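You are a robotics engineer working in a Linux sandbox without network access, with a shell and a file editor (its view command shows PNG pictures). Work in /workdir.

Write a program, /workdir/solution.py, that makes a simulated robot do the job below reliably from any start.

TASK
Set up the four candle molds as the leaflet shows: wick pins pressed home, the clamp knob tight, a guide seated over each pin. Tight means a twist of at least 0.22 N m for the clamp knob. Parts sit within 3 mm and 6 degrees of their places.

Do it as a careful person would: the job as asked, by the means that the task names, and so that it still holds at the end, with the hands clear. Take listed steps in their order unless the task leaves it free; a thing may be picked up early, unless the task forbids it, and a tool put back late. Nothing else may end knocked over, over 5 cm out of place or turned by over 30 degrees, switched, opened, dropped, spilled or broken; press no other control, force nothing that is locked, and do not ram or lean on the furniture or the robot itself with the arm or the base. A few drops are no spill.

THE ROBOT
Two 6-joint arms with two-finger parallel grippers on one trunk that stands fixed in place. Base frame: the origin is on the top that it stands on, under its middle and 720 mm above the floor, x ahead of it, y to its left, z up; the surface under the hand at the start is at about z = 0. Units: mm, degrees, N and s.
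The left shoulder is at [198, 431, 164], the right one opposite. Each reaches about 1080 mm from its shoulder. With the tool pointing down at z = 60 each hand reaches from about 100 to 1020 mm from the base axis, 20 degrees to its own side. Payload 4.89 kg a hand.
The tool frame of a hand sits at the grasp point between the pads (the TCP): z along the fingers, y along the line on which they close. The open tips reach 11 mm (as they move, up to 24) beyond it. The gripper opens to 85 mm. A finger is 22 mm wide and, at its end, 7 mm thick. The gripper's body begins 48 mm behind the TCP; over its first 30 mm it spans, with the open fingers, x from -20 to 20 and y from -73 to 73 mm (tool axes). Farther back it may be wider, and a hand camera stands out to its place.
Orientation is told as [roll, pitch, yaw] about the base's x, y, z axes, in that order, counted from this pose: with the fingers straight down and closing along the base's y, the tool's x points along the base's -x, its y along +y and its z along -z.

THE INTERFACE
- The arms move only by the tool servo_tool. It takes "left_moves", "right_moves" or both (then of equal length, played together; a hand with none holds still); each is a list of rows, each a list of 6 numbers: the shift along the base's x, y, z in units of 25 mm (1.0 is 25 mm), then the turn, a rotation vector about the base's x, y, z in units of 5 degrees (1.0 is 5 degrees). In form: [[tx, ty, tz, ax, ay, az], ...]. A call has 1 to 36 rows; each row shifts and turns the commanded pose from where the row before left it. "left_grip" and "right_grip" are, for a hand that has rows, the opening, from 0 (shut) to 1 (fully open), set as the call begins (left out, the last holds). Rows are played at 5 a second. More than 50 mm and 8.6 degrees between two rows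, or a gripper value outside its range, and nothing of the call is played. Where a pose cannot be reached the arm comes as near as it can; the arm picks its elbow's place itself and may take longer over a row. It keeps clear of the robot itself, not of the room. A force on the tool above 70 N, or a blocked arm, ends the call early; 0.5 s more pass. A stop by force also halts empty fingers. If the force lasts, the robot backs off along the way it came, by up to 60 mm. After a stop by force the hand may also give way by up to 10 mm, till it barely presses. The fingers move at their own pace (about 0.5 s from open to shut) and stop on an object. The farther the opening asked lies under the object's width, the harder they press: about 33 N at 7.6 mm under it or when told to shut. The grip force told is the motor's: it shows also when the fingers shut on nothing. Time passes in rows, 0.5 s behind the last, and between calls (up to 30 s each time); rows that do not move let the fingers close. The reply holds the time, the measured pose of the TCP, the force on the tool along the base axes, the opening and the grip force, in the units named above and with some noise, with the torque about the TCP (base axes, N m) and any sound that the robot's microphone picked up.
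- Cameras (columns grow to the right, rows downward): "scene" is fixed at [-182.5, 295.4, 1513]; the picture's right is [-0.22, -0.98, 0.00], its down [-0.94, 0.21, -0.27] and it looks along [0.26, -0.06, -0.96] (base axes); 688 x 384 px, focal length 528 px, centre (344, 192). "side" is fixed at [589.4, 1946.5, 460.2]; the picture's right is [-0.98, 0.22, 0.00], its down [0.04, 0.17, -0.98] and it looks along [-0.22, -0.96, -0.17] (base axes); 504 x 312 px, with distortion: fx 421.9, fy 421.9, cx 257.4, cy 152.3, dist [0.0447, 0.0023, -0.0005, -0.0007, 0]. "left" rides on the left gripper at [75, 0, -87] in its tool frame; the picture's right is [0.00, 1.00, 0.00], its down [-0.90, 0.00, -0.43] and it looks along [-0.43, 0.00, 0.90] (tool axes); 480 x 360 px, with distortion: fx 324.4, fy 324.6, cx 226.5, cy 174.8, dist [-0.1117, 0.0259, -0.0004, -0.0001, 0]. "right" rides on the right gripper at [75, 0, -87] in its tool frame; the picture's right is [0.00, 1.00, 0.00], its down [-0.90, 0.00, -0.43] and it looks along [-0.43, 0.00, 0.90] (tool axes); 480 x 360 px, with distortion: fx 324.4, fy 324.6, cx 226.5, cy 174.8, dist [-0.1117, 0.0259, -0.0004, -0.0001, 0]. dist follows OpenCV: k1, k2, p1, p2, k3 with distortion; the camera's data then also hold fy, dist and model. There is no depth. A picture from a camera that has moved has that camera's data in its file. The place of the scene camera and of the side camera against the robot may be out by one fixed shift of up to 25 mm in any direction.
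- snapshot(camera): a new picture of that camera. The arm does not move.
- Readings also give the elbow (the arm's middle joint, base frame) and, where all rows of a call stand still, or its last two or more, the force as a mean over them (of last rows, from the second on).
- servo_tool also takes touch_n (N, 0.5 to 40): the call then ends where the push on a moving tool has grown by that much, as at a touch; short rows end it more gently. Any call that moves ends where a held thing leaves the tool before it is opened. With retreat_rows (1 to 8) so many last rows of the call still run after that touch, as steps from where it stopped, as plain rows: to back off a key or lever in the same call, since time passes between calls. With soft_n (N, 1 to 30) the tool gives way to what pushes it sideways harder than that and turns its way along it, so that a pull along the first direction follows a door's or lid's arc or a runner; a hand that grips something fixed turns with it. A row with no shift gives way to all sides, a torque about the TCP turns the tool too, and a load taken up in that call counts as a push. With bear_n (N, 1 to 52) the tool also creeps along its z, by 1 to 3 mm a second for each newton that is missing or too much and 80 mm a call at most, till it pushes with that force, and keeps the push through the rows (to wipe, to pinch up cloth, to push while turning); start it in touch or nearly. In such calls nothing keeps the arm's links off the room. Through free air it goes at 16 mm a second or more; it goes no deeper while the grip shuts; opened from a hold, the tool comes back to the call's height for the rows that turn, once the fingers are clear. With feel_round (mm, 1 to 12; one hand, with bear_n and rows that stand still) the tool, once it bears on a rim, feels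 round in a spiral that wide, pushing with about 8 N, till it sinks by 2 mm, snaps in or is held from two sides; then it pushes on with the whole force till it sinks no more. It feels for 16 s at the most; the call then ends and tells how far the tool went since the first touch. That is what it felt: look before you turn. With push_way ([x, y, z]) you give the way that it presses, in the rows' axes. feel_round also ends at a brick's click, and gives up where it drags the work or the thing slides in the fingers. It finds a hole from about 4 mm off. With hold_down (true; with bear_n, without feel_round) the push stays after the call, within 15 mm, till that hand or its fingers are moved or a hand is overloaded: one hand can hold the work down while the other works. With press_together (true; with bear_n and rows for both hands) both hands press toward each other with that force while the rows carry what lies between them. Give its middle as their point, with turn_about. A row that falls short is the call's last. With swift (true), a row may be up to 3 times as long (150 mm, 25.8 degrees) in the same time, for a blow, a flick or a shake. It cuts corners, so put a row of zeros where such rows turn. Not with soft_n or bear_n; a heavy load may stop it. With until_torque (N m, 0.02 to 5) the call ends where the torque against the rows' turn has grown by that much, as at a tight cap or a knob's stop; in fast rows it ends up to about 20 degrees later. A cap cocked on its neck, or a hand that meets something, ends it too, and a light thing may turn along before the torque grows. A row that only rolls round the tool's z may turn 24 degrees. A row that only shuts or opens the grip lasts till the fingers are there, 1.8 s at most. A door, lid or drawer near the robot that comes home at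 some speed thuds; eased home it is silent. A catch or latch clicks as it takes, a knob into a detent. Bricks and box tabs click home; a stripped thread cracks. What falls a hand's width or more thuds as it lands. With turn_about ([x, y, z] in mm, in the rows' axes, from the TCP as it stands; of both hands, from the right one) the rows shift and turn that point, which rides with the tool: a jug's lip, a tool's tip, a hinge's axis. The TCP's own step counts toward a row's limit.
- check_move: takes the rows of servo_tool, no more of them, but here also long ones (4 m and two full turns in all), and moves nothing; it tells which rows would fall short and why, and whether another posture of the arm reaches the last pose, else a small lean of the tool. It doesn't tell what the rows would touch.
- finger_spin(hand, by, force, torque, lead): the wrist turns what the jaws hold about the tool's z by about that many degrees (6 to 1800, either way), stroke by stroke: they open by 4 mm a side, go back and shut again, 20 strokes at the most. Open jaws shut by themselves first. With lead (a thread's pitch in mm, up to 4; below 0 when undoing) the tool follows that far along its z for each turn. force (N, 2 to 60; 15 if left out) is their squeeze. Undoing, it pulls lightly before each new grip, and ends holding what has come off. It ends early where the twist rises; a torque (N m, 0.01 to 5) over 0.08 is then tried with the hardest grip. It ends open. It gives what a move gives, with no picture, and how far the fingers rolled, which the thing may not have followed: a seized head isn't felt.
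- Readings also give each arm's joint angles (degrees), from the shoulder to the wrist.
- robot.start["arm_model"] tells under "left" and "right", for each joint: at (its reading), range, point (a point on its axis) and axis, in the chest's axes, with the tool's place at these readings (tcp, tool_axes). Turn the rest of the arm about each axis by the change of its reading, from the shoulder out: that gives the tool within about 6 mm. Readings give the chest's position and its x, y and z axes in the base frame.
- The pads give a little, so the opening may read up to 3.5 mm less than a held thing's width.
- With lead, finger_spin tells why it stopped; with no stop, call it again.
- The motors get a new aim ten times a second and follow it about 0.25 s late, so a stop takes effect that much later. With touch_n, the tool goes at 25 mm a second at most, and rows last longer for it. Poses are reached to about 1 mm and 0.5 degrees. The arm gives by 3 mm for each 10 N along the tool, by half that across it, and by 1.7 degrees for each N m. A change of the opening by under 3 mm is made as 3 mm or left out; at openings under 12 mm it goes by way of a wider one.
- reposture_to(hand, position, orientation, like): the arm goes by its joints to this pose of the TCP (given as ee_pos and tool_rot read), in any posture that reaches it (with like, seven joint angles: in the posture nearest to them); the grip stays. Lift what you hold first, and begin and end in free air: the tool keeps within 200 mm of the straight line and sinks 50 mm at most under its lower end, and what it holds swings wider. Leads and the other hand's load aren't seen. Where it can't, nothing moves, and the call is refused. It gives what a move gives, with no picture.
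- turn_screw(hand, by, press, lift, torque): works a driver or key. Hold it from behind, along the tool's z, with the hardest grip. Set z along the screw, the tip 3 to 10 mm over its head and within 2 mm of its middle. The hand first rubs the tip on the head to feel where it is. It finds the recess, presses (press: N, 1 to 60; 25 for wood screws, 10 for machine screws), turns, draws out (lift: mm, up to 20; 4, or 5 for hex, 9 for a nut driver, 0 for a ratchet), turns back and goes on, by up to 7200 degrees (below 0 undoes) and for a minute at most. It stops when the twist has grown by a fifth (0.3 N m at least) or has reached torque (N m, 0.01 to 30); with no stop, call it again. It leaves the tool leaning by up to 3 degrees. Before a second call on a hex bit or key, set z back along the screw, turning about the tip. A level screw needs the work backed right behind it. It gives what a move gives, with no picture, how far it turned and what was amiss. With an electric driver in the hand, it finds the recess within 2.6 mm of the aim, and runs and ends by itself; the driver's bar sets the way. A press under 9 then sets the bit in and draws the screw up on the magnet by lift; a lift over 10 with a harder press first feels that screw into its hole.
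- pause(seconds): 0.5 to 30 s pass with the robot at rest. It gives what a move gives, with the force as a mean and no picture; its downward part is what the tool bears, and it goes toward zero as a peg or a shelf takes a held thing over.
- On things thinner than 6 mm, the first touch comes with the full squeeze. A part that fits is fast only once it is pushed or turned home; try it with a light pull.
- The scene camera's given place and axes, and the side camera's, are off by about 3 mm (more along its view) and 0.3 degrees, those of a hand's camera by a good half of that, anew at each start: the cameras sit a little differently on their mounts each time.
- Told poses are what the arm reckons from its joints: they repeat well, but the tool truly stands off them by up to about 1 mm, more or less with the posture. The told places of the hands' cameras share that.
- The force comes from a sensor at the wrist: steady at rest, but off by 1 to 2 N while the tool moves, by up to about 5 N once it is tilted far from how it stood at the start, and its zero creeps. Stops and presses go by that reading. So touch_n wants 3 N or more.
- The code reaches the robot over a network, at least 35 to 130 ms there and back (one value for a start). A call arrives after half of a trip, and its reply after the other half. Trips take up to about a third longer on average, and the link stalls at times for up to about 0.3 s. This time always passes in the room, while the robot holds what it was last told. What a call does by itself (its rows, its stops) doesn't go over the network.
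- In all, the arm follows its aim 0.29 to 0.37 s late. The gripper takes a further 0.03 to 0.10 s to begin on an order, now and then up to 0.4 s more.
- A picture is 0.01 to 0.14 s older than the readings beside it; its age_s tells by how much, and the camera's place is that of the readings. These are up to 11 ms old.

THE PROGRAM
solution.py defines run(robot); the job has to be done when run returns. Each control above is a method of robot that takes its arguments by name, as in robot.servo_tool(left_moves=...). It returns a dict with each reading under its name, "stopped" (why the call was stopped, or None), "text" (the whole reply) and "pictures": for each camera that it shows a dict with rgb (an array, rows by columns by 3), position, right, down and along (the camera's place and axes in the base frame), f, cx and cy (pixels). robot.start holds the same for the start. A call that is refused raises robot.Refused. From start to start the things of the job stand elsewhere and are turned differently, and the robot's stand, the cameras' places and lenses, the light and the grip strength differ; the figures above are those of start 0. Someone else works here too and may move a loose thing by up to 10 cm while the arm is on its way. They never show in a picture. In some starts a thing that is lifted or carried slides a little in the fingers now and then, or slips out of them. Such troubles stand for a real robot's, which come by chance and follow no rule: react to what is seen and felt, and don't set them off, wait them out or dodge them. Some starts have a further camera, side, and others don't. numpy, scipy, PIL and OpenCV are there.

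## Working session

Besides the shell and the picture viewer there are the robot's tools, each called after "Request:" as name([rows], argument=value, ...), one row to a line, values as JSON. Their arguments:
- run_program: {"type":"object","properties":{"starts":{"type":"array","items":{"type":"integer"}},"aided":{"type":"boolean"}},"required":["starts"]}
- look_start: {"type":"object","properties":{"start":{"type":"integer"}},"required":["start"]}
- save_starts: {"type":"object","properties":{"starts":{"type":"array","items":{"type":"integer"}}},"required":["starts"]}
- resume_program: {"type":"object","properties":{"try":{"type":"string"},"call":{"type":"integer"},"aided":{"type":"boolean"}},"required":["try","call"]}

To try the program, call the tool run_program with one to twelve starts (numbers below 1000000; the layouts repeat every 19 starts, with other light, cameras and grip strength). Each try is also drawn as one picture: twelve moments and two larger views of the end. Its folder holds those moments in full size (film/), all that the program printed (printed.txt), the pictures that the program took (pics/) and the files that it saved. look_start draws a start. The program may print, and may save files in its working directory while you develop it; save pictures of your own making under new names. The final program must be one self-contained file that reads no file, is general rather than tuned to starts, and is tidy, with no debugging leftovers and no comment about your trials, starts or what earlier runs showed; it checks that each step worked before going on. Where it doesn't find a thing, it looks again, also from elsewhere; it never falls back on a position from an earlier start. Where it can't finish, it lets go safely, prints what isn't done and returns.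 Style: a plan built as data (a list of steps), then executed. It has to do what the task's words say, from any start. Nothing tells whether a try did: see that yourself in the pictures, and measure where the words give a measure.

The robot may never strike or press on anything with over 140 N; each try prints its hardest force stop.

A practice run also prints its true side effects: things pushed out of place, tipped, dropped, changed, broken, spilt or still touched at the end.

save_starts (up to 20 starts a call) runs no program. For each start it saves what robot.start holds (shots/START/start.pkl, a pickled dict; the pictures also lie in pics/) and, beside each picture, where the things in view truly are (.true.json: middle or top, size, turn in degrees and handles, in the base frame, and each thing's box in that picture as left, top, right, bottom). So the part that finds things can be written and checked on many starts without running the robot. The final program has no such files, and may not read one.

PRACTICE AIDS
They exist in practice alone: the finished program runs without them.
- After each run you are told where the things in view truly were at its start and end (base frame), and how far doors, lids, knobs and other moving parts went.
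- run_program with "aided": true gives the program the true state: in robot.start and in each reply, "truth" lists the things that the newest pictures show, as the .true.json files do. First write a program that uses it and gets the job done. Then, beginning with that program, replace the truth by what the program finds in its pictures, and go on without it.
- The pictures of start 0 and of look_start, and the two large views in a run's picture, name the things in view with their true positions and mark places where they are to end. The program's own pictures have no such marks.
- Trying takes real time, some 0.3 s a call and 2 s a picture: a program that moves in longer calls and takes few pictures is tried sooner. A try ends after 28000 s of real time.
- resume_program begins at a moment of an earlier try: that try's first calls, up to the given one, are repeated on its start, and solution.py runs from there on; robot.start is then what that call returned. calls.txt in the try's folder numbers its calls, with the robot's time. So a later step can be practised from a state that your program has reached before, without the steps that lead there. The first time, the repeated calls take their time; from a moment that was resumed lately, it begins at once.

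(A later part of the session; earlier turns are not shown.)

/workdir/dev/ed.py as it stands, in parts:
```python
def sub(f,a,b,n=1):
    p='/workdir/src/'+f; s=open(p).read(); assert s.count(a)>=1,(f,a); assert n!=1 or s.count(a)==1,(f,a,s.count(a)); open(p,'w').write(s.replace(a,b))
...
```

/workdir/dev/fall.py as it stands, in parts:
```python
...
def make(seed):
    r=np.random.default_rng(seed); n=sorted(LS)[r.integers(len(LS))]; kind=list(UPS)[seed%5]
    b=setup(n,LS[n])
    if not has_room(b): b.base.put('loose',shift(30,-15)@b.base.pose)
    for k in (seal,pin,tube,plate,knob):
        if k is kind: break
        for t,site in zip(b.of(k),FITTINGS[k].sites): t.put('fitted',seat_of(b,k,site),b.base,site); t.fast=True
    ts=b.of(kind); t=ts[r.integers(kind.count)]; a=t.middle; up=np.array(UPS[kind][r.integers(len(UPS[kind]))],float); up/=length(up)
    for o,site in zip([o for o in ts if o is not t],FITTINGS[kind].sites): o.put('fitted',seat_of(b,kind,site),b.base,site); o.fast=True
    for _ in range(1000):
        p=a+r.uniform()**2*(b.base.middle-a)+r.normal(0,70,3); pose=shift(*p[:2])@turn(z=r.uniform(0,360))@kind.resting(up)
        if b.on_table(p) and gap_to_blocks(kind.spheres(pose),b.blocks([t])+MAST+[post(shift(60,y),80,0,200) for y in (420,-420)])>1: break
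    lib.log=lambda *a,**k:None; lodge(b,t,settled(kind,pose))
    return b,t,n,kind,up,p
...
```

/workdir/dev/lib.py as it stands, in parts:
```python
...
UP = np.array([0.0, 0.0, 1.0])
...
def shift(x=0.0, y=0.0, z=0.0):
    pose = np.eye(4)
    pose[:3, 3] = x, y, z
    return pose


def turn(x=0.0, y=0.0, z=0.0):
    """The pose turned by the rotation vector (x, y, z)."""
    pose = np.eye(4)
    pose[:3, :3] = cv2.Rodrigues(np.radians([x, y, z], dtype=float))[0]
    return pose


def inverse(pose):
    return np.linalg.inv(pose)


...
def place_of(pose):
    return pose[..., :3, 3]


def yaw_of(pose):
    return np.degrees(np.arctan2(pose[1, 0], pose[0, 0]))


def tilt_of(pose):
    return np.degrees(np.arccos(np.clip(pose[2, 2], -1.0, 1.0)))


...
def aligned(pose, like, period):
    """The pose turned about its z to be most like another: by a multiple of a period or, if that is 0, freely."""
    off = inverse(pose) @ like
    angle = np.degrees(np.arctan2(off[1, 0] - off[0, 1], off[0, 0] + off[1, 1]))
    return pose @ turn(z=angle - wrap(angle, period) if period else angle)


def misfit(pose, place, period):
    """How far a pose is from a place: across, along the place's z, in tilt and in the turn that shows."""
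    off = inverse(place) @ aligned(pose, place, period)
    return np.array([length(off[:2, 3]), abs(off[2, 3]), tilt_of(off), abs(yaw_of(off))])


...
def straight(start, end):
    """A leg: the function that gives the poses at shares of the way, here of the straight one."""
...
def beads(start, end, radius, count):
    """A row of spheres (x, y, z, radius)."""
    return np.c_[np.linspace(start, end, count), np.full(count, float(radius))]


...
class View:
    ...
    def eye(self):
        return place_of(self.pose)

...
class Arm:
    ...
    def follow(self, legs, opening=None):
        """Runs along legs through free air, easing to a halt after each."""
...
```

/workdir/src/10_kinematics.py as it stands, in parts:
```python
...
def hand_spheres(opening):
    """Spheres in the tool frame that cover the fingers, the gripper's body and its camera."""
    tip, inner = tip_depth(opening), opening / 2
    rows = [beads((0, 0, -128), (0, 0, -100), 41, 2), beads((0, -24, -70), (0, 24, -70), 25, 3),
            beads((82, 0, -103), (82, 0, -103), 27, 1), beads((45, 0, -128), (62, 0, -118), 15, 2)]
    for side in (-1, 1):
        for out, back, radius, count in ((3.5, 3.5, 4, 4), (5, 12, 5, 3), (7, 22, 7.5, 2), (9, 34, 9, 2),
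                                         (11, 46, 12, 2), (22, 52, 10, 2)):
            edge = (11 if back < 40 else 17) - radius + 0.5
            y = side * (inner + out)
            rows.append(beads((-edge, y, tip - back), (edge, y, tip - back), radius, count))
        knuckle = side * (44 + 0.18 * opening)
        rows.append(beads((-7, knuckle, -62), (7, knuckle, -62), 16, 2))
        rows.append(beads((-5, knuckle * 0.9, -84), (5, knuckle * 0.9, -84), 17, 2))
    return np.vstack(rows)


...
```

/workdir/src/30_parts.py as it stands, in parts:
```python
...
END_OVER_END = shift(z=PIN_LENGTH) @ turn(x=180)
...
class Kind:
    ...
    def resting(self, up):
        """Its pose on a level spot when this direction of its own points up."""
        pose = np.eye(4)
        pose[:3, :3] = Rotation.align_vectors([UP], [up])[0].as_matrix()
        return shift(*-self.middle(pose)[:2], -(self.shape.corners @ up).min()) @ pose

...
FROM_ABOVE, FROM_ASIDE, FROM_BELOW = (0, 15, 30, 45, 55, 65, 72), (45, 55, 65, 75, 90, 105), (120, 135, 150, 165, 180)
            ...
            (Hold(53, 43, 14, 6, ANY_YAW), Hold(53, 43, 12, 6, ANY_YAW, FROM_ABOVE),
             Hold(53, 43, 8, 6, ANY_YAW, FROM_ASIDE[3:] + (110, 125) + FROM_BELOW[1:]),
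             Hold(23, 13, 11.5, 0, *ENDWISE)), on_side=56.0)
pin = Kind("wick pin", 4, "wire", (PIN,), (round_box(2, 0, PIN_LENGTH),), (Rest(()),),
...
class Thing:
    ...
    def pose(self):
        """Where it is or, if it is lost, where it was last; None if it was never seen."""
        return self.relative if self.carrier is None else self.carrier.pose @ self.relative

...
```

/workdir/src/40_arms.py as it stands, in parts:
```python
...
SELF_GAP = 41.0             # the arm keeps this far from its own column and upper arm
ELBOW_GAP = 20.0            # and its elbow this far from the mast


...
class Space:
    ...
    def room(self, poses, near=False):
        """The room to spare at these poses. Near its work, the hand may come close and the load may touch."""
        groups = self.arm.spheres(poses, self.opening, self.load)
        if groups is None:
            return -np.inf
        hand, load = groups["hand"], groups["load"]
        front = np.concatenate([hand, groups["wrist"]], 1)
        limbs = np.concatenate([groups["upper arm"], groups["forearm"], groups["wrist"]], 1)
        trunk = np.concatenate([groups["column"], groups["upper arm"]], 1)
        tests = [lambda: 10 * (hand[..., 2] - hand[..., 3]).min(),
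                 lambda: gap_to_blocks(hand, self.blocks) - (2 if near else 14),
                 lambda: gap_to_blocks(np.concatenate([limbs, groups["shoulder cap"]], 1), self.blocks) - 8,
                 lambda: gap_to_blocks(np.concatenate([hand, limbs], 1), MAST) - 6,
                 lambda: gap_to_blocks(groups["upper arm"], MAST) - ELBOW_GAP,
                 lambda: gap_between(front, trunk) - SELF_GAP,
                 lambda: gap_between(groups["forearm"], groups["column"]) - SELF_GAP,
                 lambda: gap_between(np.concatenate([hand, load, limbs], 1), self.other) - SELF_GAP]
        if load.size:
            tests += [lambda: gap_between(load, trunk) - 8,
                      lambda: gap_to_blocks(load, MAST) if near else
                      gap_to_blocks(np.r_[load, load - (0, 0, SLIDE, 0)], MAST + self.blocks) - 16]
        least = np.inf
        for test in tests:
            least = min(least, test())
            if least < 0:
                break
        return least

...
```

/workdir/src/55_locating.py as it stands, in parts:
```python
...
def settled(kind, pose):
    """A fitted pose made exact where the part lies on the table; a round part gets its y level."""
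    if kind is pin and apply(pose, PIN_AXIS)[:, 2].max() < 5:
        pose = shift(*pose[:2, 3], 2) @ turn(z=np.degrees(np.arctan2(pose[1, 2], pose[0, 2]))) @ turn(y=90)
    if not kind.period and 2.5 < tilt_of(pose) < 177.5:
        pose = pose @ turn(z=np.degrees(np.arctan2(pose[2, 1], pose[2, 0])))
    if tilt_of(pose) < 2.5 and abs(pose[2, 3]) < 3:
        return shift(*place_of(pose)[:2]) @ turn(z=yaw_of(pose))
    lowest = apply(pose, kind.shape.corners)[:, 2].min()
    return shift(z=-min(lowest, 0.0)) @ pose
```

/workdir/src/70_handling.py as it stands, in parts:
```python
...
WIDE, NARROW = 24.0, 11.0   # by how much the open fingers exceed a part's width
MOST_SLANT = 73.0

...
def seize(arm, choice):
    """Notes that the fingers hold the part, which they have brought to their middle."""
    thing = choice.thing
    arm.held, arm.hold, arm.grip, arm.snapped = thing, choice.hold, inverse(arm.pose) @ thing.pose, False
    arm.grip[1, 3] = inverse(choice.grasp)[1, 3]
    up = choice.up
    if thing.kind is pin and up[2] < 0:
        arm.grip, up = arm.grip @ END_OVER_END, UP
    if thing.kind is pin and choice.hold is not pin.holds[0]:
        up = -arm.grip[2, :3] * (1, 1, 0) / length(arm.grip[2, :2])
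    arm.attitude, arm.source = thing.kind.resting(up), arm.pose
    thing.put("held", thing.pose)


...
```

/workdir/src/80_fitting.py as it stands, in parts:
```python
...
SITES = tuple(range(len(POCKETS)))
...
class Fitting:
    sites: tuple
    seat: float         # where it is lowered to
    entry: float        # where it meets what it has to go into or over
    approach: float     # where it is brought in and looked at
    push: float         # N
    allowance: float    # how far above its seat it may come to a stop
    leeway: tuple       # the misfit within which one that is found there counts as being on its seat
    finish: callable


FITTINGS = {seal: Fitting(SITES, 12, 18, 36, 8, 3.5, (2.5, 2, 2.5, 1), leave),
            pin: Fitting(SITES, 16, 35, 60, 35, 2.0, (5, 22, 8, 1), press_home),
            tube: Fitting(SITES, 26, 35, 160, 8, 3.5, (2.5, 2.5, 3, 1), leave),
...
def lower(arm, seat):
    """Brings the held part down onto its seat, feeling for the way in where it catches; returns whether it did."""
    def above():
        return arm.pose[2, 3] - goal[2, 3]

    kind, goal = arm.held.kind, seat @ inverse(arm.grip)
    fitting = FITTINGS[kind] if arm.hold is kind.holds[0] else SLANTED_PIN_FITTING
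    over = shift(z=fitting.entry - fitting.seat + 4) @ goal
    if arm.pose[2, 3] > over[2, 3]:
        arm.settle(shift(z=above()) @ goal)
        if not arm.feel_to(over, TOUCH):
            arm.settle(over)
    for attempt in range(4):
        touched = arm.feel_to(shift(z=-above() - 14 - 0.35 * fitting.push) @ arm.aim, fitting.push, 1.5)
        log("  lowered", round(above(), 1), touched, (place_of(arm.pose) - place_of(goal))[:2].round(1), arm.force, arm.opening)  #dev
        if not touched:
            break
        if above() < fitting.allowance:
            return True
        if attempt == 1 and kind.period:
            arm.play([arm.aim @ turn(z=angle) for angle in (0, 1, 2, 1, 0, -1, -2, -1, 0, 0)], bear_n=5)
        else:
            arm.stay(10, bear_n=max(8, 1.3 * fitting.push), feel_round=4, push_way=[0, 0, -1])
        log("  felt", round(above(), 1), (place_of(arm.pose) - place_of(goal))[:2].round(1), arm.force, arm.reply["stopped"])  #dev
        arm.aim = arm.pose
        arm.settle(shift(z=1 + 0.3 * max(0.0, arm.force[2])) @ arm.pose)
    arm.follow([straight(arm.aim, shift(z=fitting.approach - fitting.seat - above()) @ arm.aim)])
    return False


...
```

View /tmp/a.png

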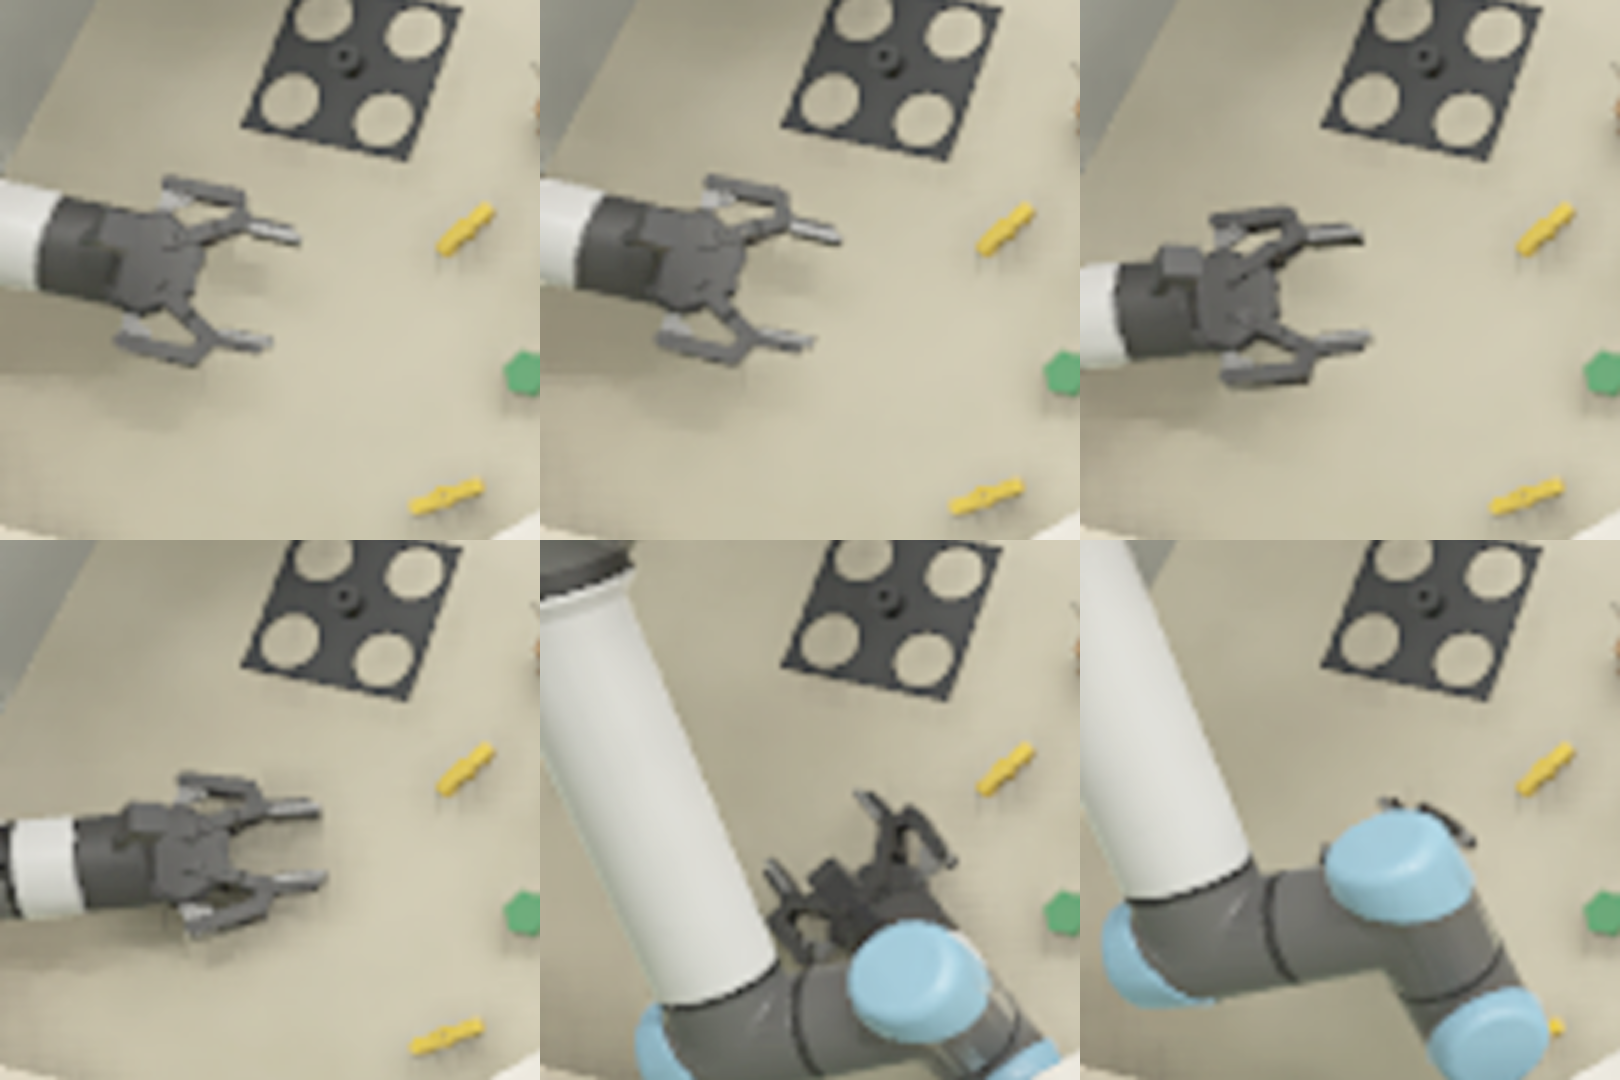

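```bash
cd /workdir/dev; (OMP_NUM_THREADS=1 timeout 560 python3 fall.py 0 60 > /tmp/fall_old_a.txt 2>&1 &) ; OMP_NUM_THREADS=1 timeout 560 python3 fall.py 60 120 > /tmp/fall_old_b.txt 2>&1; sleep 5; cat /tmp/fall_old_?.txt | wc -l;  cat /tmp/fall_old_?.txt | grep -c " ok "; cat /tmp/fall_old_?.txt | grep -v " ok " | cut -c1-160; sed -n 40,80p off.py
```

```text
120
110
5 12 rubber seal [ 0.  0. -1.] [213. 602.] FAIL clear the mold base: the pin guide can't be taken out of the way  cpu 2
6 8 wick pin [1. 0. 0.] [   0. -155.] FAIL insert wick pin 4: the right arm finds no clear way piR1 > cpu 4
9 8 pin guide [0. 0. 1.] [ 330. -106.] FAIL seat pin guide 4: no pin guide can be brought to its place  cpu 1
28 12 clamp knob [0. 0. 1.] [385.  70.] FAIL clear the mold base: the pin guide can't be taken out of the way  cpu 1
41 12 wick pin [1. 0. 0.] [255.  54.] FAIL clear the mold base: the pin guide can't be taken out of the way  cpu 1
68 9 clamp knob [0. 1. 0.] [382. 146.] FAIL put on the clamp knob: no clamp knob can be brought to its place  cpu 1
70 12 rubber seal [ 0.  0. -1.] [307.  55.] FAIL clear the mold base: the pin guide can't be taken out of the way  cpu 1
75 12 rubber seal [ 0.  0. -1.] [435. 251.] FAIL clear the mold base: the pin guide can't be taken out of the way  cpu 2
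90 12 rubber seal [ 0.  0. -1.] [357.  97.] FAIL clear the mold base: the pin guide can't be taken out of the way  cpu 1
111 9 wick pin [1. 0. 0.] [ 287. -102.] FAIL insert wick pin 4: the right arm finds no clear way piR2 > cpu 7
    FITTINGS[pin]=replace(FITTINGS[pin],finish=ph)
def execute(b,verbose=False,until=None):
    ev=[]; fails=collections.Counter()
    lib.log=lambda *a,**k:(ev.append(a),verbose and print(*a))
    while (st:=[s for s in open_steps(b) if s.action not in (survey,calibrate)]):
        s=st[0]
        if until and until(s): break
        try:
            (fake_search if s.action is search else s.action)(b,*s.arguments)
            if not s.is_done(b,*s.arguments): raise Trouble('not yet')
        except Trouble as e:
            fails[s]+=1
            if str(e)!='not yet' or fails[s]>2: return 'FAIL %s: %s'%(s.title,e),ev
    return 'ok',ev
def brief(ev): return ' '.join(e[1].split()[1][:2]+e[2][0].upper()+('%d'%e[4] if e[4] else '')+('n' if e[5]-KN[e[1]].holds[e[4]].width<12 else '') if e[0]=='take' else '>' if e[0]=='set aside' else 'DRAW%d'%length(e[2]) for e in ev if e[0] in('take','set aside','draw base'))
LEAF={0:(560,200),2:(560,125),4:(500,200),5:(540,200),6:(540,150),7:(540,100),8:(520,60),9:(540,200)}
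def layouts():
    L=pickle.load(open('/workdir/dev/layouts.pkl','rb'))
    for n,st in L.items():
        if st['leaflet'] is None: st['leaflet']=shift(*LEAF[n])@turn(y=27.7)
        st['things']=[t if t[1]!='lost' else (t[0],'loose',None,shift(587,-60),None) for t in st['things']]
    return L
def random_layout(seed):
    r=np.random.default_rng(seed); U=r.uniform
    off=np.clip(U(-260,260),-200,200); dy=U(-90,90); leaf=shift(U(535,560),off+dy)@turn(z=U(-8,8))@turn(y=27.7)
    cols=[(60,420),(60,-420)]; placed=[]
    LB=block(leaf,(0,30),(-212,212),(0,328))
    def put(kind,gen,colgap=8):
        for _ in range(5000):
            p=gen(); sp=kind.spheres(p)
            if gap_to_blocks(sp,placed+[post(shift(*c),88,0,200) for c in cols]+[post(np.eye(4),60,0,200),LB])>colgap and sp[:,0].min()>-40 and abs(sp[:,1]-off).max()<690:
                placed.extend(block(p,xs,ys,(0,200),rad) for xs,ys,_,rad in kind.boxes); return p
        raise RuntimeError
    B=put(base,lambda:shift(U(200,400),np.clip(off+U(-60,120),-190,240))@turn(z=U(-20,20)))
    bx,by=B[:2,3]
    R=put(rack,lambda:shift(np.clip(bx+U(-200,30),150,400),by+U(-255,-150))@turn(z=U(70,130)),20)
    P=put(plate,lambda:shift(np.clip(bx+U(-190,140),95,430),by+U(-490,-350))@turn(z=U(0,90)),10)
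    def left(): return shift(U(0,530),off+(U(60,560) if U()<0.88 else U(-160,60)))@turn(z=U(0,360))
    def right(): return shift(U(70,500) if U()<0.9 else U(500,590),off+(U(-360,0) if U()<0.8 else U(0,210)))@turn(z=U(0,360))
    th=[('mold base','loose',None,B,None),('pin rack','loose',None,R,None),('clamp plate','loose',None,P,None)]
    for k,g in ((seal,left),(tube,left),(knob,right),(guide,right)):
```

```bash
cd /workdir/dev; ./r <<'E'
from ed import *
sub('10_kinematics.py','''    """Spheres in the tool frame that cover the fingers, the gripper's body and its camera."""''','''    """Spheres in the tool frame that cover the fingers, the gripper's body, its camera and the box opposite."""''')
sub('10_kinematics.py','''            beads((82, 0, -103), (82, 0, -103), 27, 1), beads((45, 0, -128), (62, 0, -118), 15, 2)]''',
'''            beads((80, -5, -97), (80, 5, -97), 19, 2), beads((45, 0, -128), (62, 0, -114), 15, 2),
            *(beads((-42, -8, z), (-42, 8, z), 16, 2) for z in (-96, -112))]''')
sub('40_arms.py','''        tests = [lambda: 10 * (hand[..., 2] - hand[..., 3]).min(),
''','''        tests = [lambda: 10 * (hand[..., 2] - hand[..., 3]).min(),
                 lambda: (limbs[..., 2] - limbs[..., 3]).min() - TABLE_GAP,
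''')
sub('40_arms.py','''ELBOW_GAP = 20.0            # and its elbow this far from the mast
''','''ELBOW_GAP = 20.0            # its elbow this far from the mast
TABLE_GAP = 25.0            # and its wrist this far over the table
''')
sub('30_parts.py','FROM_ASIDE[3:] + (110, 125) + FROM_BELOW[1:])','FROM_ASIDE[3:] + (114, 128) + FROM_BELOW[1:])')
sub('30_parts.py','on_side=56.0','on_side=58.0')
sub('70_handling.py','MOST_SLANT = 73.0','MOST_SLANT = 74.0')
sub('70_handling.py','''    up = choice.up
    if thing.kind is pin and up[2] < 0:
        arm.grip, up = arm.grip @ END_OVER_END, UP
''','''    up = (inverse(choice.grasp @ arm.grip))[:3, :3] @ choice.up     # so that the tool will slant as planned
    if thing.kind is pin and up[2] < 0:
        arm.grip, up = arm.grip @ END_OVER_END, UP
''')
sub('55_locating.py','''    if tilt_of(pose) < 2.5 and abs(pose[2, 3]) < 3:
        return shift(*place_of(pose)[:2]) @ turn(z=yaw_of(pose))
''','''    for level in (np.eye(4), kind.resting(-UP)):
        level = shift(*pose[:2, 3] - level[:2, 3]) @ level
        if (misfit(pose, level, 0) < (1, 3, 2.5, 1)).all():
            return aligned(level, pose, 0)
''')
sub('80_fitting.py','pin: Fitting(SITES, 16, 35, 60, 35,','pin: Fitting(SITES, 16, 35, 105, 35,')
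sub('80_fitting.py','''    for attempt in range(4):
        touched =''','''    for attempt in range(4):
        if kind is pin and arm.snapped:
            return True
        touched =''')
E
sed -n '/^def lower/,/^def bring_home/p' ../src/80_fitting.py; sed -n '/^def seize/,/^def lift/p' ../src/70_handling.py; grep -h "lowered\|snapped\|felt" ../runs/04[23]*/log.txt | grep -B1 "snapped" | grep lowered | awk '{print $2,$3}' | sort | uniq -c | sort -k2 -n | tr '\n' ';'
```

```text
def lower(arm, seat):
    """Brings the held part down onto its seat, feeling for the way in where it catches; returns whether it did."""
    def above():
        return arm.pose[2, 3] - goal[2, 3]

    kind, goal = arm.held.kind, seat @ inverse(arm.grip)
    fitting = FITTINGS[kind] if arm.hold is kind.holds[0] else SLANTED_PIN_FITTING
    over = shift(z=fitting.entry - fitting.seat + 4) @ goal
    if arm.pose[2, 3] > over[2, 3]:
        arm.settle(shift(z=above()) @ goal)
        if not arm.feel_to(over, TOUCH):
            arm.settle(over)
    for attempt in range(4):
        if kind is pin and arm.snapped:
            return True
        touched = arm.feel_to(shift(z=-above() - 14 - 0.35 * fitting.push) @ arm.aim, fitting.push, 1.5)
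        log("  lowered", round(above(), 1), touched, (place_of(arm.pose) - place_of(goal))[:2].round(1), arm.force, arm.opening)  #dev
        if not touched:
            break
        if above() < fitting.allowance:
            return True
        if attempt == 1 and kind.period:
            arm.play([arm.aim @ turn(z=angle) for angle in (0, 1, 2, 1, 0, -1, -2, -1, 0, 0)], bear_n=5)
        else:
            arm.stay(10, bear_n=max(8, 1.3 * fitting.push), feel_round=4, push_way=[0, 0, -1])
        log("  felt", round(above(), 1), (place_of(arm.pose) - place_of(goal))[:2].round(1), arm.force, arm.reply["stopped"])  #dev
        arm.aim = arm.pose
        arm.settle(shift(z=1 + 0.3 * max(0.0, arm.force[2])) @ arm.pose)
    arm.follow([straight(arm.aim, shift(z=fitting.approach - fitting.seat - above()) @ arm.aim)])
    return False


def bring_home(bench, arm, site):
def seize(arm, choice):
    """Notes that the fingers hold the part, which they have brought to their middle."""
    thing = choice.thing
    arm.held, arm.hold, arm.grip, arm.snapped = thing, choice.hold, inverse(arm.pose) @ thing.pose, False
    arm.grip[1, 3] = inverse(choice.grasp)[1, 3]
    up = (inverse(choice.grasp @ arm.grip))[:3, :3] @ choice.up     # so that the tool will slant as planned
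    if thing.kind is pin and up[2] < 0:
        arm.grip, up = arm.grip @ END_OVER_END, UP
    if thing.kind is pin and choice.hold is not pin.holds[0]:
        up = -arm.grip[2, :3] * (1, 1, 0) / length(arm.grip[2, :2])
    arm.attitude, arm.source = thing.kind.resting(up), arm.pose
    thing.put("held", thing.pose)


def lift(arm, choice):
      1 -2.9 True;      2 -2.6 True;      3 -2.4 True;     10 -2.3 True;      1 -2.2 True;      2 -2.1 True;      5 -2.0 True;      6 -1.9 True;      5 -1.8 True;      7 -1.7 True;      7 -1.6 True;     11 -1.5 True;      4 -1.4 True;      6 -1.3 True;      6 -1.2 True;      3 -1.1 True;      1 -1.0 True;      2 -0.9 True;      2 -0.5 True;      1 -0.3 True;      1 1.1 True;      1 4.2 True;
```

```bash
cd /workdir/dev; ./r <<'E'
from ed import *
sub('80_fitting.py','''        if kind is pin and arm.snapped:
            return True
        touched =''','''        touched =''')
sub('80_fitting.py','''        if not touched:
            break
        if above() < fitting.allowance:
            return True
''','''        if arm.snapped or not touched:
            break
        if above() < fitting.allowance:
            return True
''')
sub('80_fitting.py','''    arm.follow([straight(arm.aim, shift(z=fitting.approach - fitting.seat - above()) @ arm.aim)])
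    return False
''','''    if not arm.snapped:     # a pin that has snapped in is home, however far it has slid, and would lift its seal
        arm.follow([straight(arm.aim, shift(z=fitting.approach - fitting.seat - above()) @ arm.aim)])
    return arm.snapped
''')
sub('80_fitting.py','''    approach: float     # where it is brought in and looked at
''','''    approach: float     # where it is brought in and looked at, clear of its seat even if it has slid
''')
sub('55_locating.py','(1, 3, 2.5, 1)','(1, 3, 3.5, 1)')
sub('70_handling.py','up = (inverse(choice.grasp @ arm.grip))[:3, :3] @ choice.up     #','up = inverse(choice.grasp @ arm.grip)[:3, :3] @ choice.up   #')
E
sed -i "s/if not has_room(b): b.base.put('loose',shift(30,-15)@b.base.pose)/if not has_room(b):\n        b.base.put('loose',shift(*{7:(26,-37),12:(12,-19)}.get(n,(12,-12)))@b.base.pose)\n        for t in on_base(b): t.put('loose',shift(40,0)@t.pose)/" fall.py
cd ..; dev/build.sh; cd dev; tail -14 off.py; (OMP_NUM_THREADS=1 timeout 560 python3 off.py 0 1 2 3 4 5 6 7 8 9 > /tmp/off_a.txt 2>&1 &) ; OMP_NUM_THREADS=1 timeout 560 python3 off.py 10 11 12 13 14 15 16 17 18 > /tmp/off_b.txt 2>&1; sleep 10; cat /tmp/off_?.txt | cut -c1-220
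```

```text
    for k,g in ((seal,left),(tube,left),(knob,right),(guide,right)):
        for _ in range(k.count): th.append((k.name,'loose',None,put(k,g,14),None))
    if U()<0.15:
        placed[:]=placed[:-5]+placed[-5:]; i=7; 
        try: th[i]=(tube.name,'loose',None,put(tube,lambda:left()@tube.rests[1].attitude,14),None)
        except RuntimeError: pass
    th+=[('wick pin','loose',1,shift(s,0,5),None) for s in RACK_SLOTS]
    return dict(things=th,leaflet=leaf,span=(off-700,off+700))
def layout(n): return layouts()[n] if n<100 else random_layout(n)
if __name__=='__main__':
    stub(); L=layouts()
    for n in [int(a) for a in sys.argv[1:]] or L:
        b=setup(n,layout(n)); t0=time.time(); r,ev=execute(b,len(sys.argv)==2)
        print(n,r,brief(ev),'rows %ds cpu %.0fs'%(b.robot.rows/5,time.time()-t0),flush=True)
0 ok seL seL1 > seL seL1 > seL seL1 > seL piL piR piR piR tuL tuL tuL tuL1 > tuL plR1 > plR knL guR guL guR guR rows 848s cpu 38s
1 ok seL seL seR seL1 > seL piR piR piR piR tuL tuL tuL tuL plR1 > plR knR guR guR guR guR rows 747s cpu 28s
2 ok seL seR seL seL1 > seL piR piR piR piR tuL tuR tuL tuL1 > tuL plR knL guL guRn guR guR2 > guR rows 806s cpu 32s
3 ok seR seL seL seL1 > seL piR piR piR piR tuL tuL tuR tuL plL knR guL guR guR guR rows 778s cpu 48s
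4 ok seL seL seL1 > seL seL1 > seL piL piL piR piR tuL tuR tuL tuL plR1 > plR knL guL guL guR guR rows 756s cpu 34s
5 FAIL seat pin guide 4: no pin guide can be brought to its place seL seL seL1 > seL tuL > seL1 > seL piL piL piR piR tuL tuL tuL tuL1 > tuL plR1 > plR knL guL guR guL2 > guL rows 819s cpu 56s
6 ok seR seR seL seL1 > seL piL piR piR piR tuL tuL tuL tuL1 > tuL plR knL guL guL guR guL1 > guL rows 777s cpu 31s
10 ok seL seR seL seL1 > seL piR piR piR piR tuR tuL tuL tuL plR1 > plL knR guR guL guL guR1 > guL rows 881s cpu 33s
11 ok seR seL seL seR piR piR piR1 piR1 tuR tuL tuL tuL plR knR guR guR guR guR rows 749s cpu 25s
12 ok DRAW12 seL seR seL seL1 > seL piL piL piR piR tuL tuL tuL tuL1 > tuL plR1 > plR knR guR guR guR guR1 > guR rows 794s cpu 42s
13 ok seR seL seL1 > seL seL1n > seL piR piR piR piR tuL tuL tuL tuL plR1 > plR knR guLn guL guL guR rows 786s cpu 31s
14 ok seL seR seL seL piR piR piR piR tuL tuR tuL tuL2 > tuL plR1 > plR knR guR guR guR guR2 > guR rows 773s cpu 28s
15 ok seL seR seR seL1 > seL piR piR piR piR tuL tuL tuL tuL plR1 > plR knR guL guR guR guR rows 750s cpu 28s
16 ok seR seL seL seR piR piR piR piR tuL tuL tuL tuR plR knR guL guR guR guR1 > guR rows 750s cpu 23s
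17 ok seL seR seL seR piL piR piR piR tuL tuL tuL tuL1 > tuL plR1 > plR knR guR guR guR guL1 > guL rows 814s cpu 28s
18 ok seR seL seL seL piL piL piR piR tuL tuR tuL tuL1 > tuL plR knL guL guL guR guR1 > guR rows 747s cpu 31s
```

```bash
cd /workdir/dev
tail -3 /tmp/off_a.txt | cut -c1-200; cat why.py; grep -n "take pin guide" ../runs/042_start62/log.txt
```

```text
7 ok guL2 > DRAW10 seL seR seL seL1 > seL piL piL piR piR tuL tuL tuL tuL1 > tuL plR1 > plR knL guL guL guR guL2 > guR rows 879s cpu 52s
8 ok seL seL seR seL1 > seL piR piR piR piR tuL tuL tuL tuL plR1 > plR knR guR guR guR guR rows 711s cpu 27s
9 ok seL seL seL seR1 > seL piL piL piR piR tuL tuR tuL tuL1 > tuL plR1 > plR knL guL guL guL guR1 > guR rows 802s cpu 45s
# why can't a thing be taken?
from off import *
def parts(sp,poses):
    g=sp.arm.spheres(poses,sp.opening,sp.load)
    if g is None:
        P=sp.arm.kinematics.postures(np.reshape(poses,(-1,4,4))); return 'joints' if np.isfinite(P).all() else 'axis'
    hand=g['hand']; front=np.concatenate([hand,g['wrist']],1); limbs=np.concatenate([g['upper arm'],g['forearm'],g['wrist']],1); trunk=np.concatenate([g['column'],g['upper arm']],1)
    d=dict(table=10*(hand[...,2]-hand[...,3]).min(),hand=gap_to_blocks(hand,sp.blocks)-2,limbs=gap_to_blocks(limbs,sp.blocks)-8,mast=gap_to_blocks(np.concatenate([hand,limbs],1),MAST)-6,self=gap_between(front,trunk)-SELF_GAP,fore=gap_between(g['forearm'],g['column'])-SELF_GAP,other=gap_between(np.concatenate([hand,limbs],1),sp.other)-SELF_GAP)
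    return '+'.join(k for k,v in d.items() if v<0) or 'ok'
def why(b,t,upright=0):
    print(t.kind.name,desc(t.pose),'near',[(o.kind.name,o.middle[:2].round()) for o in b.standing() if o is not t and o.carrier is None and apart(o.pose,t.pose)<200],'leaflet',desc(b.leaflet))
    for arm in b.arms:
        c=collections.Counter()
        for g in grips(t,t.kind.holds,upright):
            for hold,grasp,up in g:
                ch=Choice(arm,t,hold,grasp,up,hold.width+NARROW)
                r=parts(b.space(arm,ch.opening,[t]),along(straight(ch.hover,ch.pose),15,5))
                if r=='ok' and c['ok']+c['noway']<6 and not b.can_go(arm,ch.hover,[ch.pose],ch.opening): r='noway'
                c[r]+=1
        print(' ',arm.name,dict(c))
if __name__=='__main__':
    stub(); n=int(sys.argv[1]); b=setup(n,layout(n)); r,ev=execute(b); print(r)
    k=next(k for k in KINDS if k.name in r.split(':')[1])
    for t in b.of(k,'loose'): why(b,t)
325:take pin guide left (425.0 187.9 25.7 | 0.0 0.0 -55.0) 0 80.0 [0. 0. 1.] 1228.1
339:take pin guide right (471.6 -112.0 25.7 | 0.0 0.0 14.2) 0 80.0 [0. 0. 1.] 1011.9
353:take pin guide right (202.1 349.8 31.4 | 0.0 0.0 157.9) 2 40.0 [0. 0. 1.] 1333.5
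362:take pin guide left (360.6 375.1 25.7 | 0.0 0.0 -120.1) 0 80.0 [0. 0. 1.] 1338.8
376:take pin guide left (28.8 90.8 31.4 | 0.0 0.0 -131.7) 2 40.0 [0. 0. 1.] 1449.5
385:take pin guide left (150.3 45.1 25.7 | 0.0 0.0 -30.1) 0 80.0 [0. 0. 1.] 1487.5
```

```bash
cd /workdir; ls; wc -l src/*; cat dev/why.py; cat dev/off.py
```

```text
__pycache__
dev
pics
runs
shots
solution.py
src
src_ctx10
src_ctx11
src_ctx5
src_ctx7
start0
   164 src/00_geometry.py
   119 src/10_kinematics.py
   383 src/20_vision.py
   221 src/30_parts.py
   273 src/40_arms.py
   119 src/50_finding.py
   117 src/55_locating.py
   177 src/60_bench.py
   313 src/65_search.py
   377 src/70_handling.py
    80 src/75_room.py
   167 src/80_fitting.py
    72 src/90_plan.py
  2582 total
# why can't a thing be taken?
from off import *
def parts(sp,poses):
    g=sp.arm.spheres(poses,sp.opening,sp.load)
    if g is None:
        P=sp.arm.kinematics.postures(np.reshape(poses,(-1,4,4))); return 'joints' if np.isfinite(P).all() else 'axis'
    hand=g['hand']; front=np.concatenate([hand,g['wrist']],1); limbs=np.concatenate([g['upper arm'],g['forearm'],g['wrist']],1); trunk=np.concatenate([g['column'],g['upper arm']],1)
    d=dict(table=10*(hand[...,2]-hand[...,3]).min(),hand=gap_to_blocks(hand,sp.blocks)-2,limbs=gap_to_blocks(limbs,sp.blocks)-8,mast=gap_to_blocks(np.concatenate([hand,limbs],1),MAST)-6,self=gap_between(front,trunk)-SELF_GAP,fore=gap_between(g['forearm'],g['column'])-SELF_GAP,other=gap_between(np.concatenate([hand,limbs],1),sp.other)-SELF_GAP)
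    return '+'.join(k for k,v in d.items() if v<0) or 'ok'
def why(b,t,upright=0):
    print(t.kind.name,desc(t.pose),'near',[(o.kind.name,o.middle[:2].round()) for o in b.standing() if o is not t and o.carrier is None and apart(o.pose,t.pose)<200],'leaflet',desc(b.leaflet))
    for arm in b.arms:
        c=collections.Counter()
        for g in grips(t,t.kind.holds,upright):
            for hold,grasp,up in g:
                ch=Choice(arm,t,hold,grasp,up,hold.width+NARROW)
                r=parts(b.space(arm,ch.opening,[t]),along(straight(ch.hover,ch.pose),15,5))
                if r=='ok' and c['ok']+c['noway']<6 and not b.can_go(arm,ch.hover,[ch.pose],ch.opening): r='noway'
                c[r]+=1
        print(' ',arm.name,dict(c))
if __name__=='__main__':
    stub(); n=int(sys.argv[1]); b=setup(n,layout(n)); r,ev=execute(b); print(r)
    k=next(k for k in KINDS if k.name in r.split(':')[1])
    for t in b.of(k,'loose'): why(b,t)
# kinematic stand-in: runs the plan on known layouts without pictures
import sys; sys.path.insert(0,'/workdir/dev')
import lib, pickle, time, numpy as np
from lib import *
KN={k.name:k for k in KINDS}
def restore(b,st):
    for t,(name,state,c,rel,site) in zip(b.things,st['things']):
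        t.state,t.relative,t.site=state,rel,site; t.carrier=None if c is None else b.things[c]
    b.leaflet=st['leaflet']; b.span=st['span'] if 'side' not in st and 'span' in st else (OFF[b.robot.n%19]-700,OFF[b.robot.n%19]+700)
OFF=[200,0,100,100,200,200,200,200,0,200,-100,-200,200,100,0,0,-100,100,200]
class Rb:
    offline=True
    class Refused(Exception): pass
    def __init__(s,n): s.start=pickle.load(open(f'/workdir/shots/{n%19}/start.pkl','rb')); s.rows=0; s.n=n
def play(a,poses,opening=None,**o):
    poses=list(poses); a.robot.rows+=len(poses)+3
    if not poses: return None
    a.pose=a.aim=poses[-1]; a.reply['clock']=a.robot.rows/5
    f=sys._getframe(2)
    if f.f_code.co_name=='lower' and a.pose[2,3]<f.f_locals['goal'][2,3]-5:
        a.pose=a.aim=f.f_locals['goal']; return 'touch'
    if opening is not None:
        h=sys._getframe(2).f_locals.get('hold') if sys._getframe(2).f_code.co_name=='close_on' else None
        a.opening=h.width-0.5 if h and opening==h.squeeze else opening
    return None
def setup(n,st):
    b=Bench(Rb(n)); restore(b,st)
    for a in b.arms: a.calibrated=True
    return b
def fake_search(b):
    b.doubts.clear()
    for t in b.lost(): lodge(b,t,settled(t.kind,shift(z=0 if t.kind is pin and tilt_of(t.pose)<10 else -apply(t.pose,t.kind.shape.corners)[:,2].min())@t.pose))
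def stub():
    lib.Arm.play=play; lib.Bench.look=lambda b,a:None
    lib.sight=lambda *a:True; lib.check_grip=lambda *a:None; lib.unladen=lambda v:v; lib.examine=lambda *a:None; lib.search=fake_search
    def sd(b,arm,seat,site):
        t,arm.held=arm.held,None; t.put('fitted',shift(z=-7)@seat,b.base); t.fast=True; arm.opening=51; arm.follow([straight(arm.aim,shift(z=65)@arm.aim)])
    FITTINGS[knob]=replace(FITTINGS[knob],finish=sd)
    def ph(b,arm,seat,site): arm.snapped=True; press_home(b,arm,seat,site)
    FITTINGS[pin]=replace(FITTINGS[pin],finish=ph)
def execute(b,verbose=False,until=None):
    ev=[]; fails=collections.Counter()
    lib.log=lambda *a,**k:(ev.append(a),verbose and print(*a))
    while (st:=[s for s in open_steps(b) if s.action not in (survey,calibrate)]):
        s=st[0]
        if until and until(s): break
        try:
            (fake_search if s.action is search else s.action)(b,*s.arguments)
            if not s.is_done(b,*s.arguments): raise Trouble('not yet')
        except Trouble as e:
            fails[s]+=1
            if str(e)!='not yet' or fails[s]>2: return 'FAIL %s: %s'%(s.title,e),ev
    return 'ok',ev
def brief(ev): return ' '.join(e[1].split()[1][:2]+e[2][0].upper()+('%d'%e[4] if e[4] else '')+('n' if e[5]-KN[e[1]].holds[e[4]].width<12 else '') if e[0]=='take' else '>' if e[0]=='set aside' else 'DRAW%d'%length(e[2]) for e in ev if e[0] in('take','set aside','draw base'))
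LEAF={0:(560,200),2:(560,125),4:(500,200),5:(540,200),6:(540,150),7:(540,100),8:(520,60),9:(540,200)}
def layouts():
    L=pickle.load(open('/workdir/dev/layouts.pkl','rb'))
    for n,st in L.items():
        if st['leaflet'] is None: st['leaflet']=shift(*LEAF[n])@turn(y=27.7)
        st['things']=[t if t[1]!='lost' else (t[0],'loose',None,shift(587,-60),None) for t in st['things']]
    return L
def random_layout(seed):
    r=np.random.default_rng(seed); U=r.uniform
    off=np.clip(U(-260,260),-200,200); dy=U(-90,90); leaf=shift(U(535,560),off+dy)@turn(z=U(-8,8))@turn(y=27.7)
    cols=[(60,420),(60,-420)]; placed=[]
    LB=block(leaf,(0,30),(-212,212),(0,328))
    def put(kind,gen,colgap=8):
        for _ in range(5000):
            p=gen(); sp=kind.spheres(p)
            if gap_to_blocks(sp,placed+[post(shift(*c),88,0,200) for c in cols]+[post(np.eye(4),60,0,200),LB])>colgap and sp[:,0].min()>-40 and abs(sp[:,1]-off).max()<690:
                placed.extend(block(p,xs,ys,(0,200),rad) for xs,ys,_,rad in kind.boxes); return p
        raise RuntimeError
    B=put(base,lambda:shift(U(200,400),np.clip(off+U(-60,120),-190,240))@turn(z=U(-20,20)))
    bx,by=B[:2,3]
    R=put(rack,lambda:shift(np.clip(bx+U(-200,30),150,400),by+U(-255,-150))@turn(z=U(70,130)),20)
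    P=put(plate,lambda:shift(np.clip(bx+U(-190,140),95,430),by+U(-490,-350))@turn(z=U(0,90)),10)
    def left(): return shift(U(0,530),off+(U(60,560) if U()<0.88 else U(-160,60)))@turn(z=U(0,360))
    def right(): return shift(U(70,500) if U()<0.9 else U(500,590),off+(U(-360,0) if U()<0.8 else U(0,210)))@turn(z=U(0,360))
    th=[('mold base','loose',None,B,None),('pin rack','loose',None,R,None),('clamp plate','loose',None,P,None)]
    for k,g in ((seal,left),(tube,left),(knob,right),(guide,right)):
        for _ in range(k.count): th.append((k.name,'loose',None,put(k,g,14),None))
    if U()<0.15:
        placed[:]=placed[:-5]+placed[-5:]; i=7; 
        try: th[i]=(tube.name,'loose',None,put(tube,lambda:left()@tube.rests[1].attitude,14),None)
        except RuntimeError: pass
    th+=[('wick pin','loose',1,shift(s,0,5),None) for s in RACK_SLOTS]
    return dict(things=th,leaflet=leaf,span=(off-700,off+700))
def layout(n): return layouts()[n] if n<100 else random_layout(n)
if __name__=='__main__':
    stub(); L=layouts()
    for n in [int(a) for a in sys.argv[1:]] or L:
        b=setup(n,layout(n)); t0=time.time(); r,ev=execute(b,len(sys.argv)==2)
        print(n,r,brief(ev),'rows %ds cpu %.0fs'%(b.robot.rows/5,time.time()-t0),flush=True)
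```

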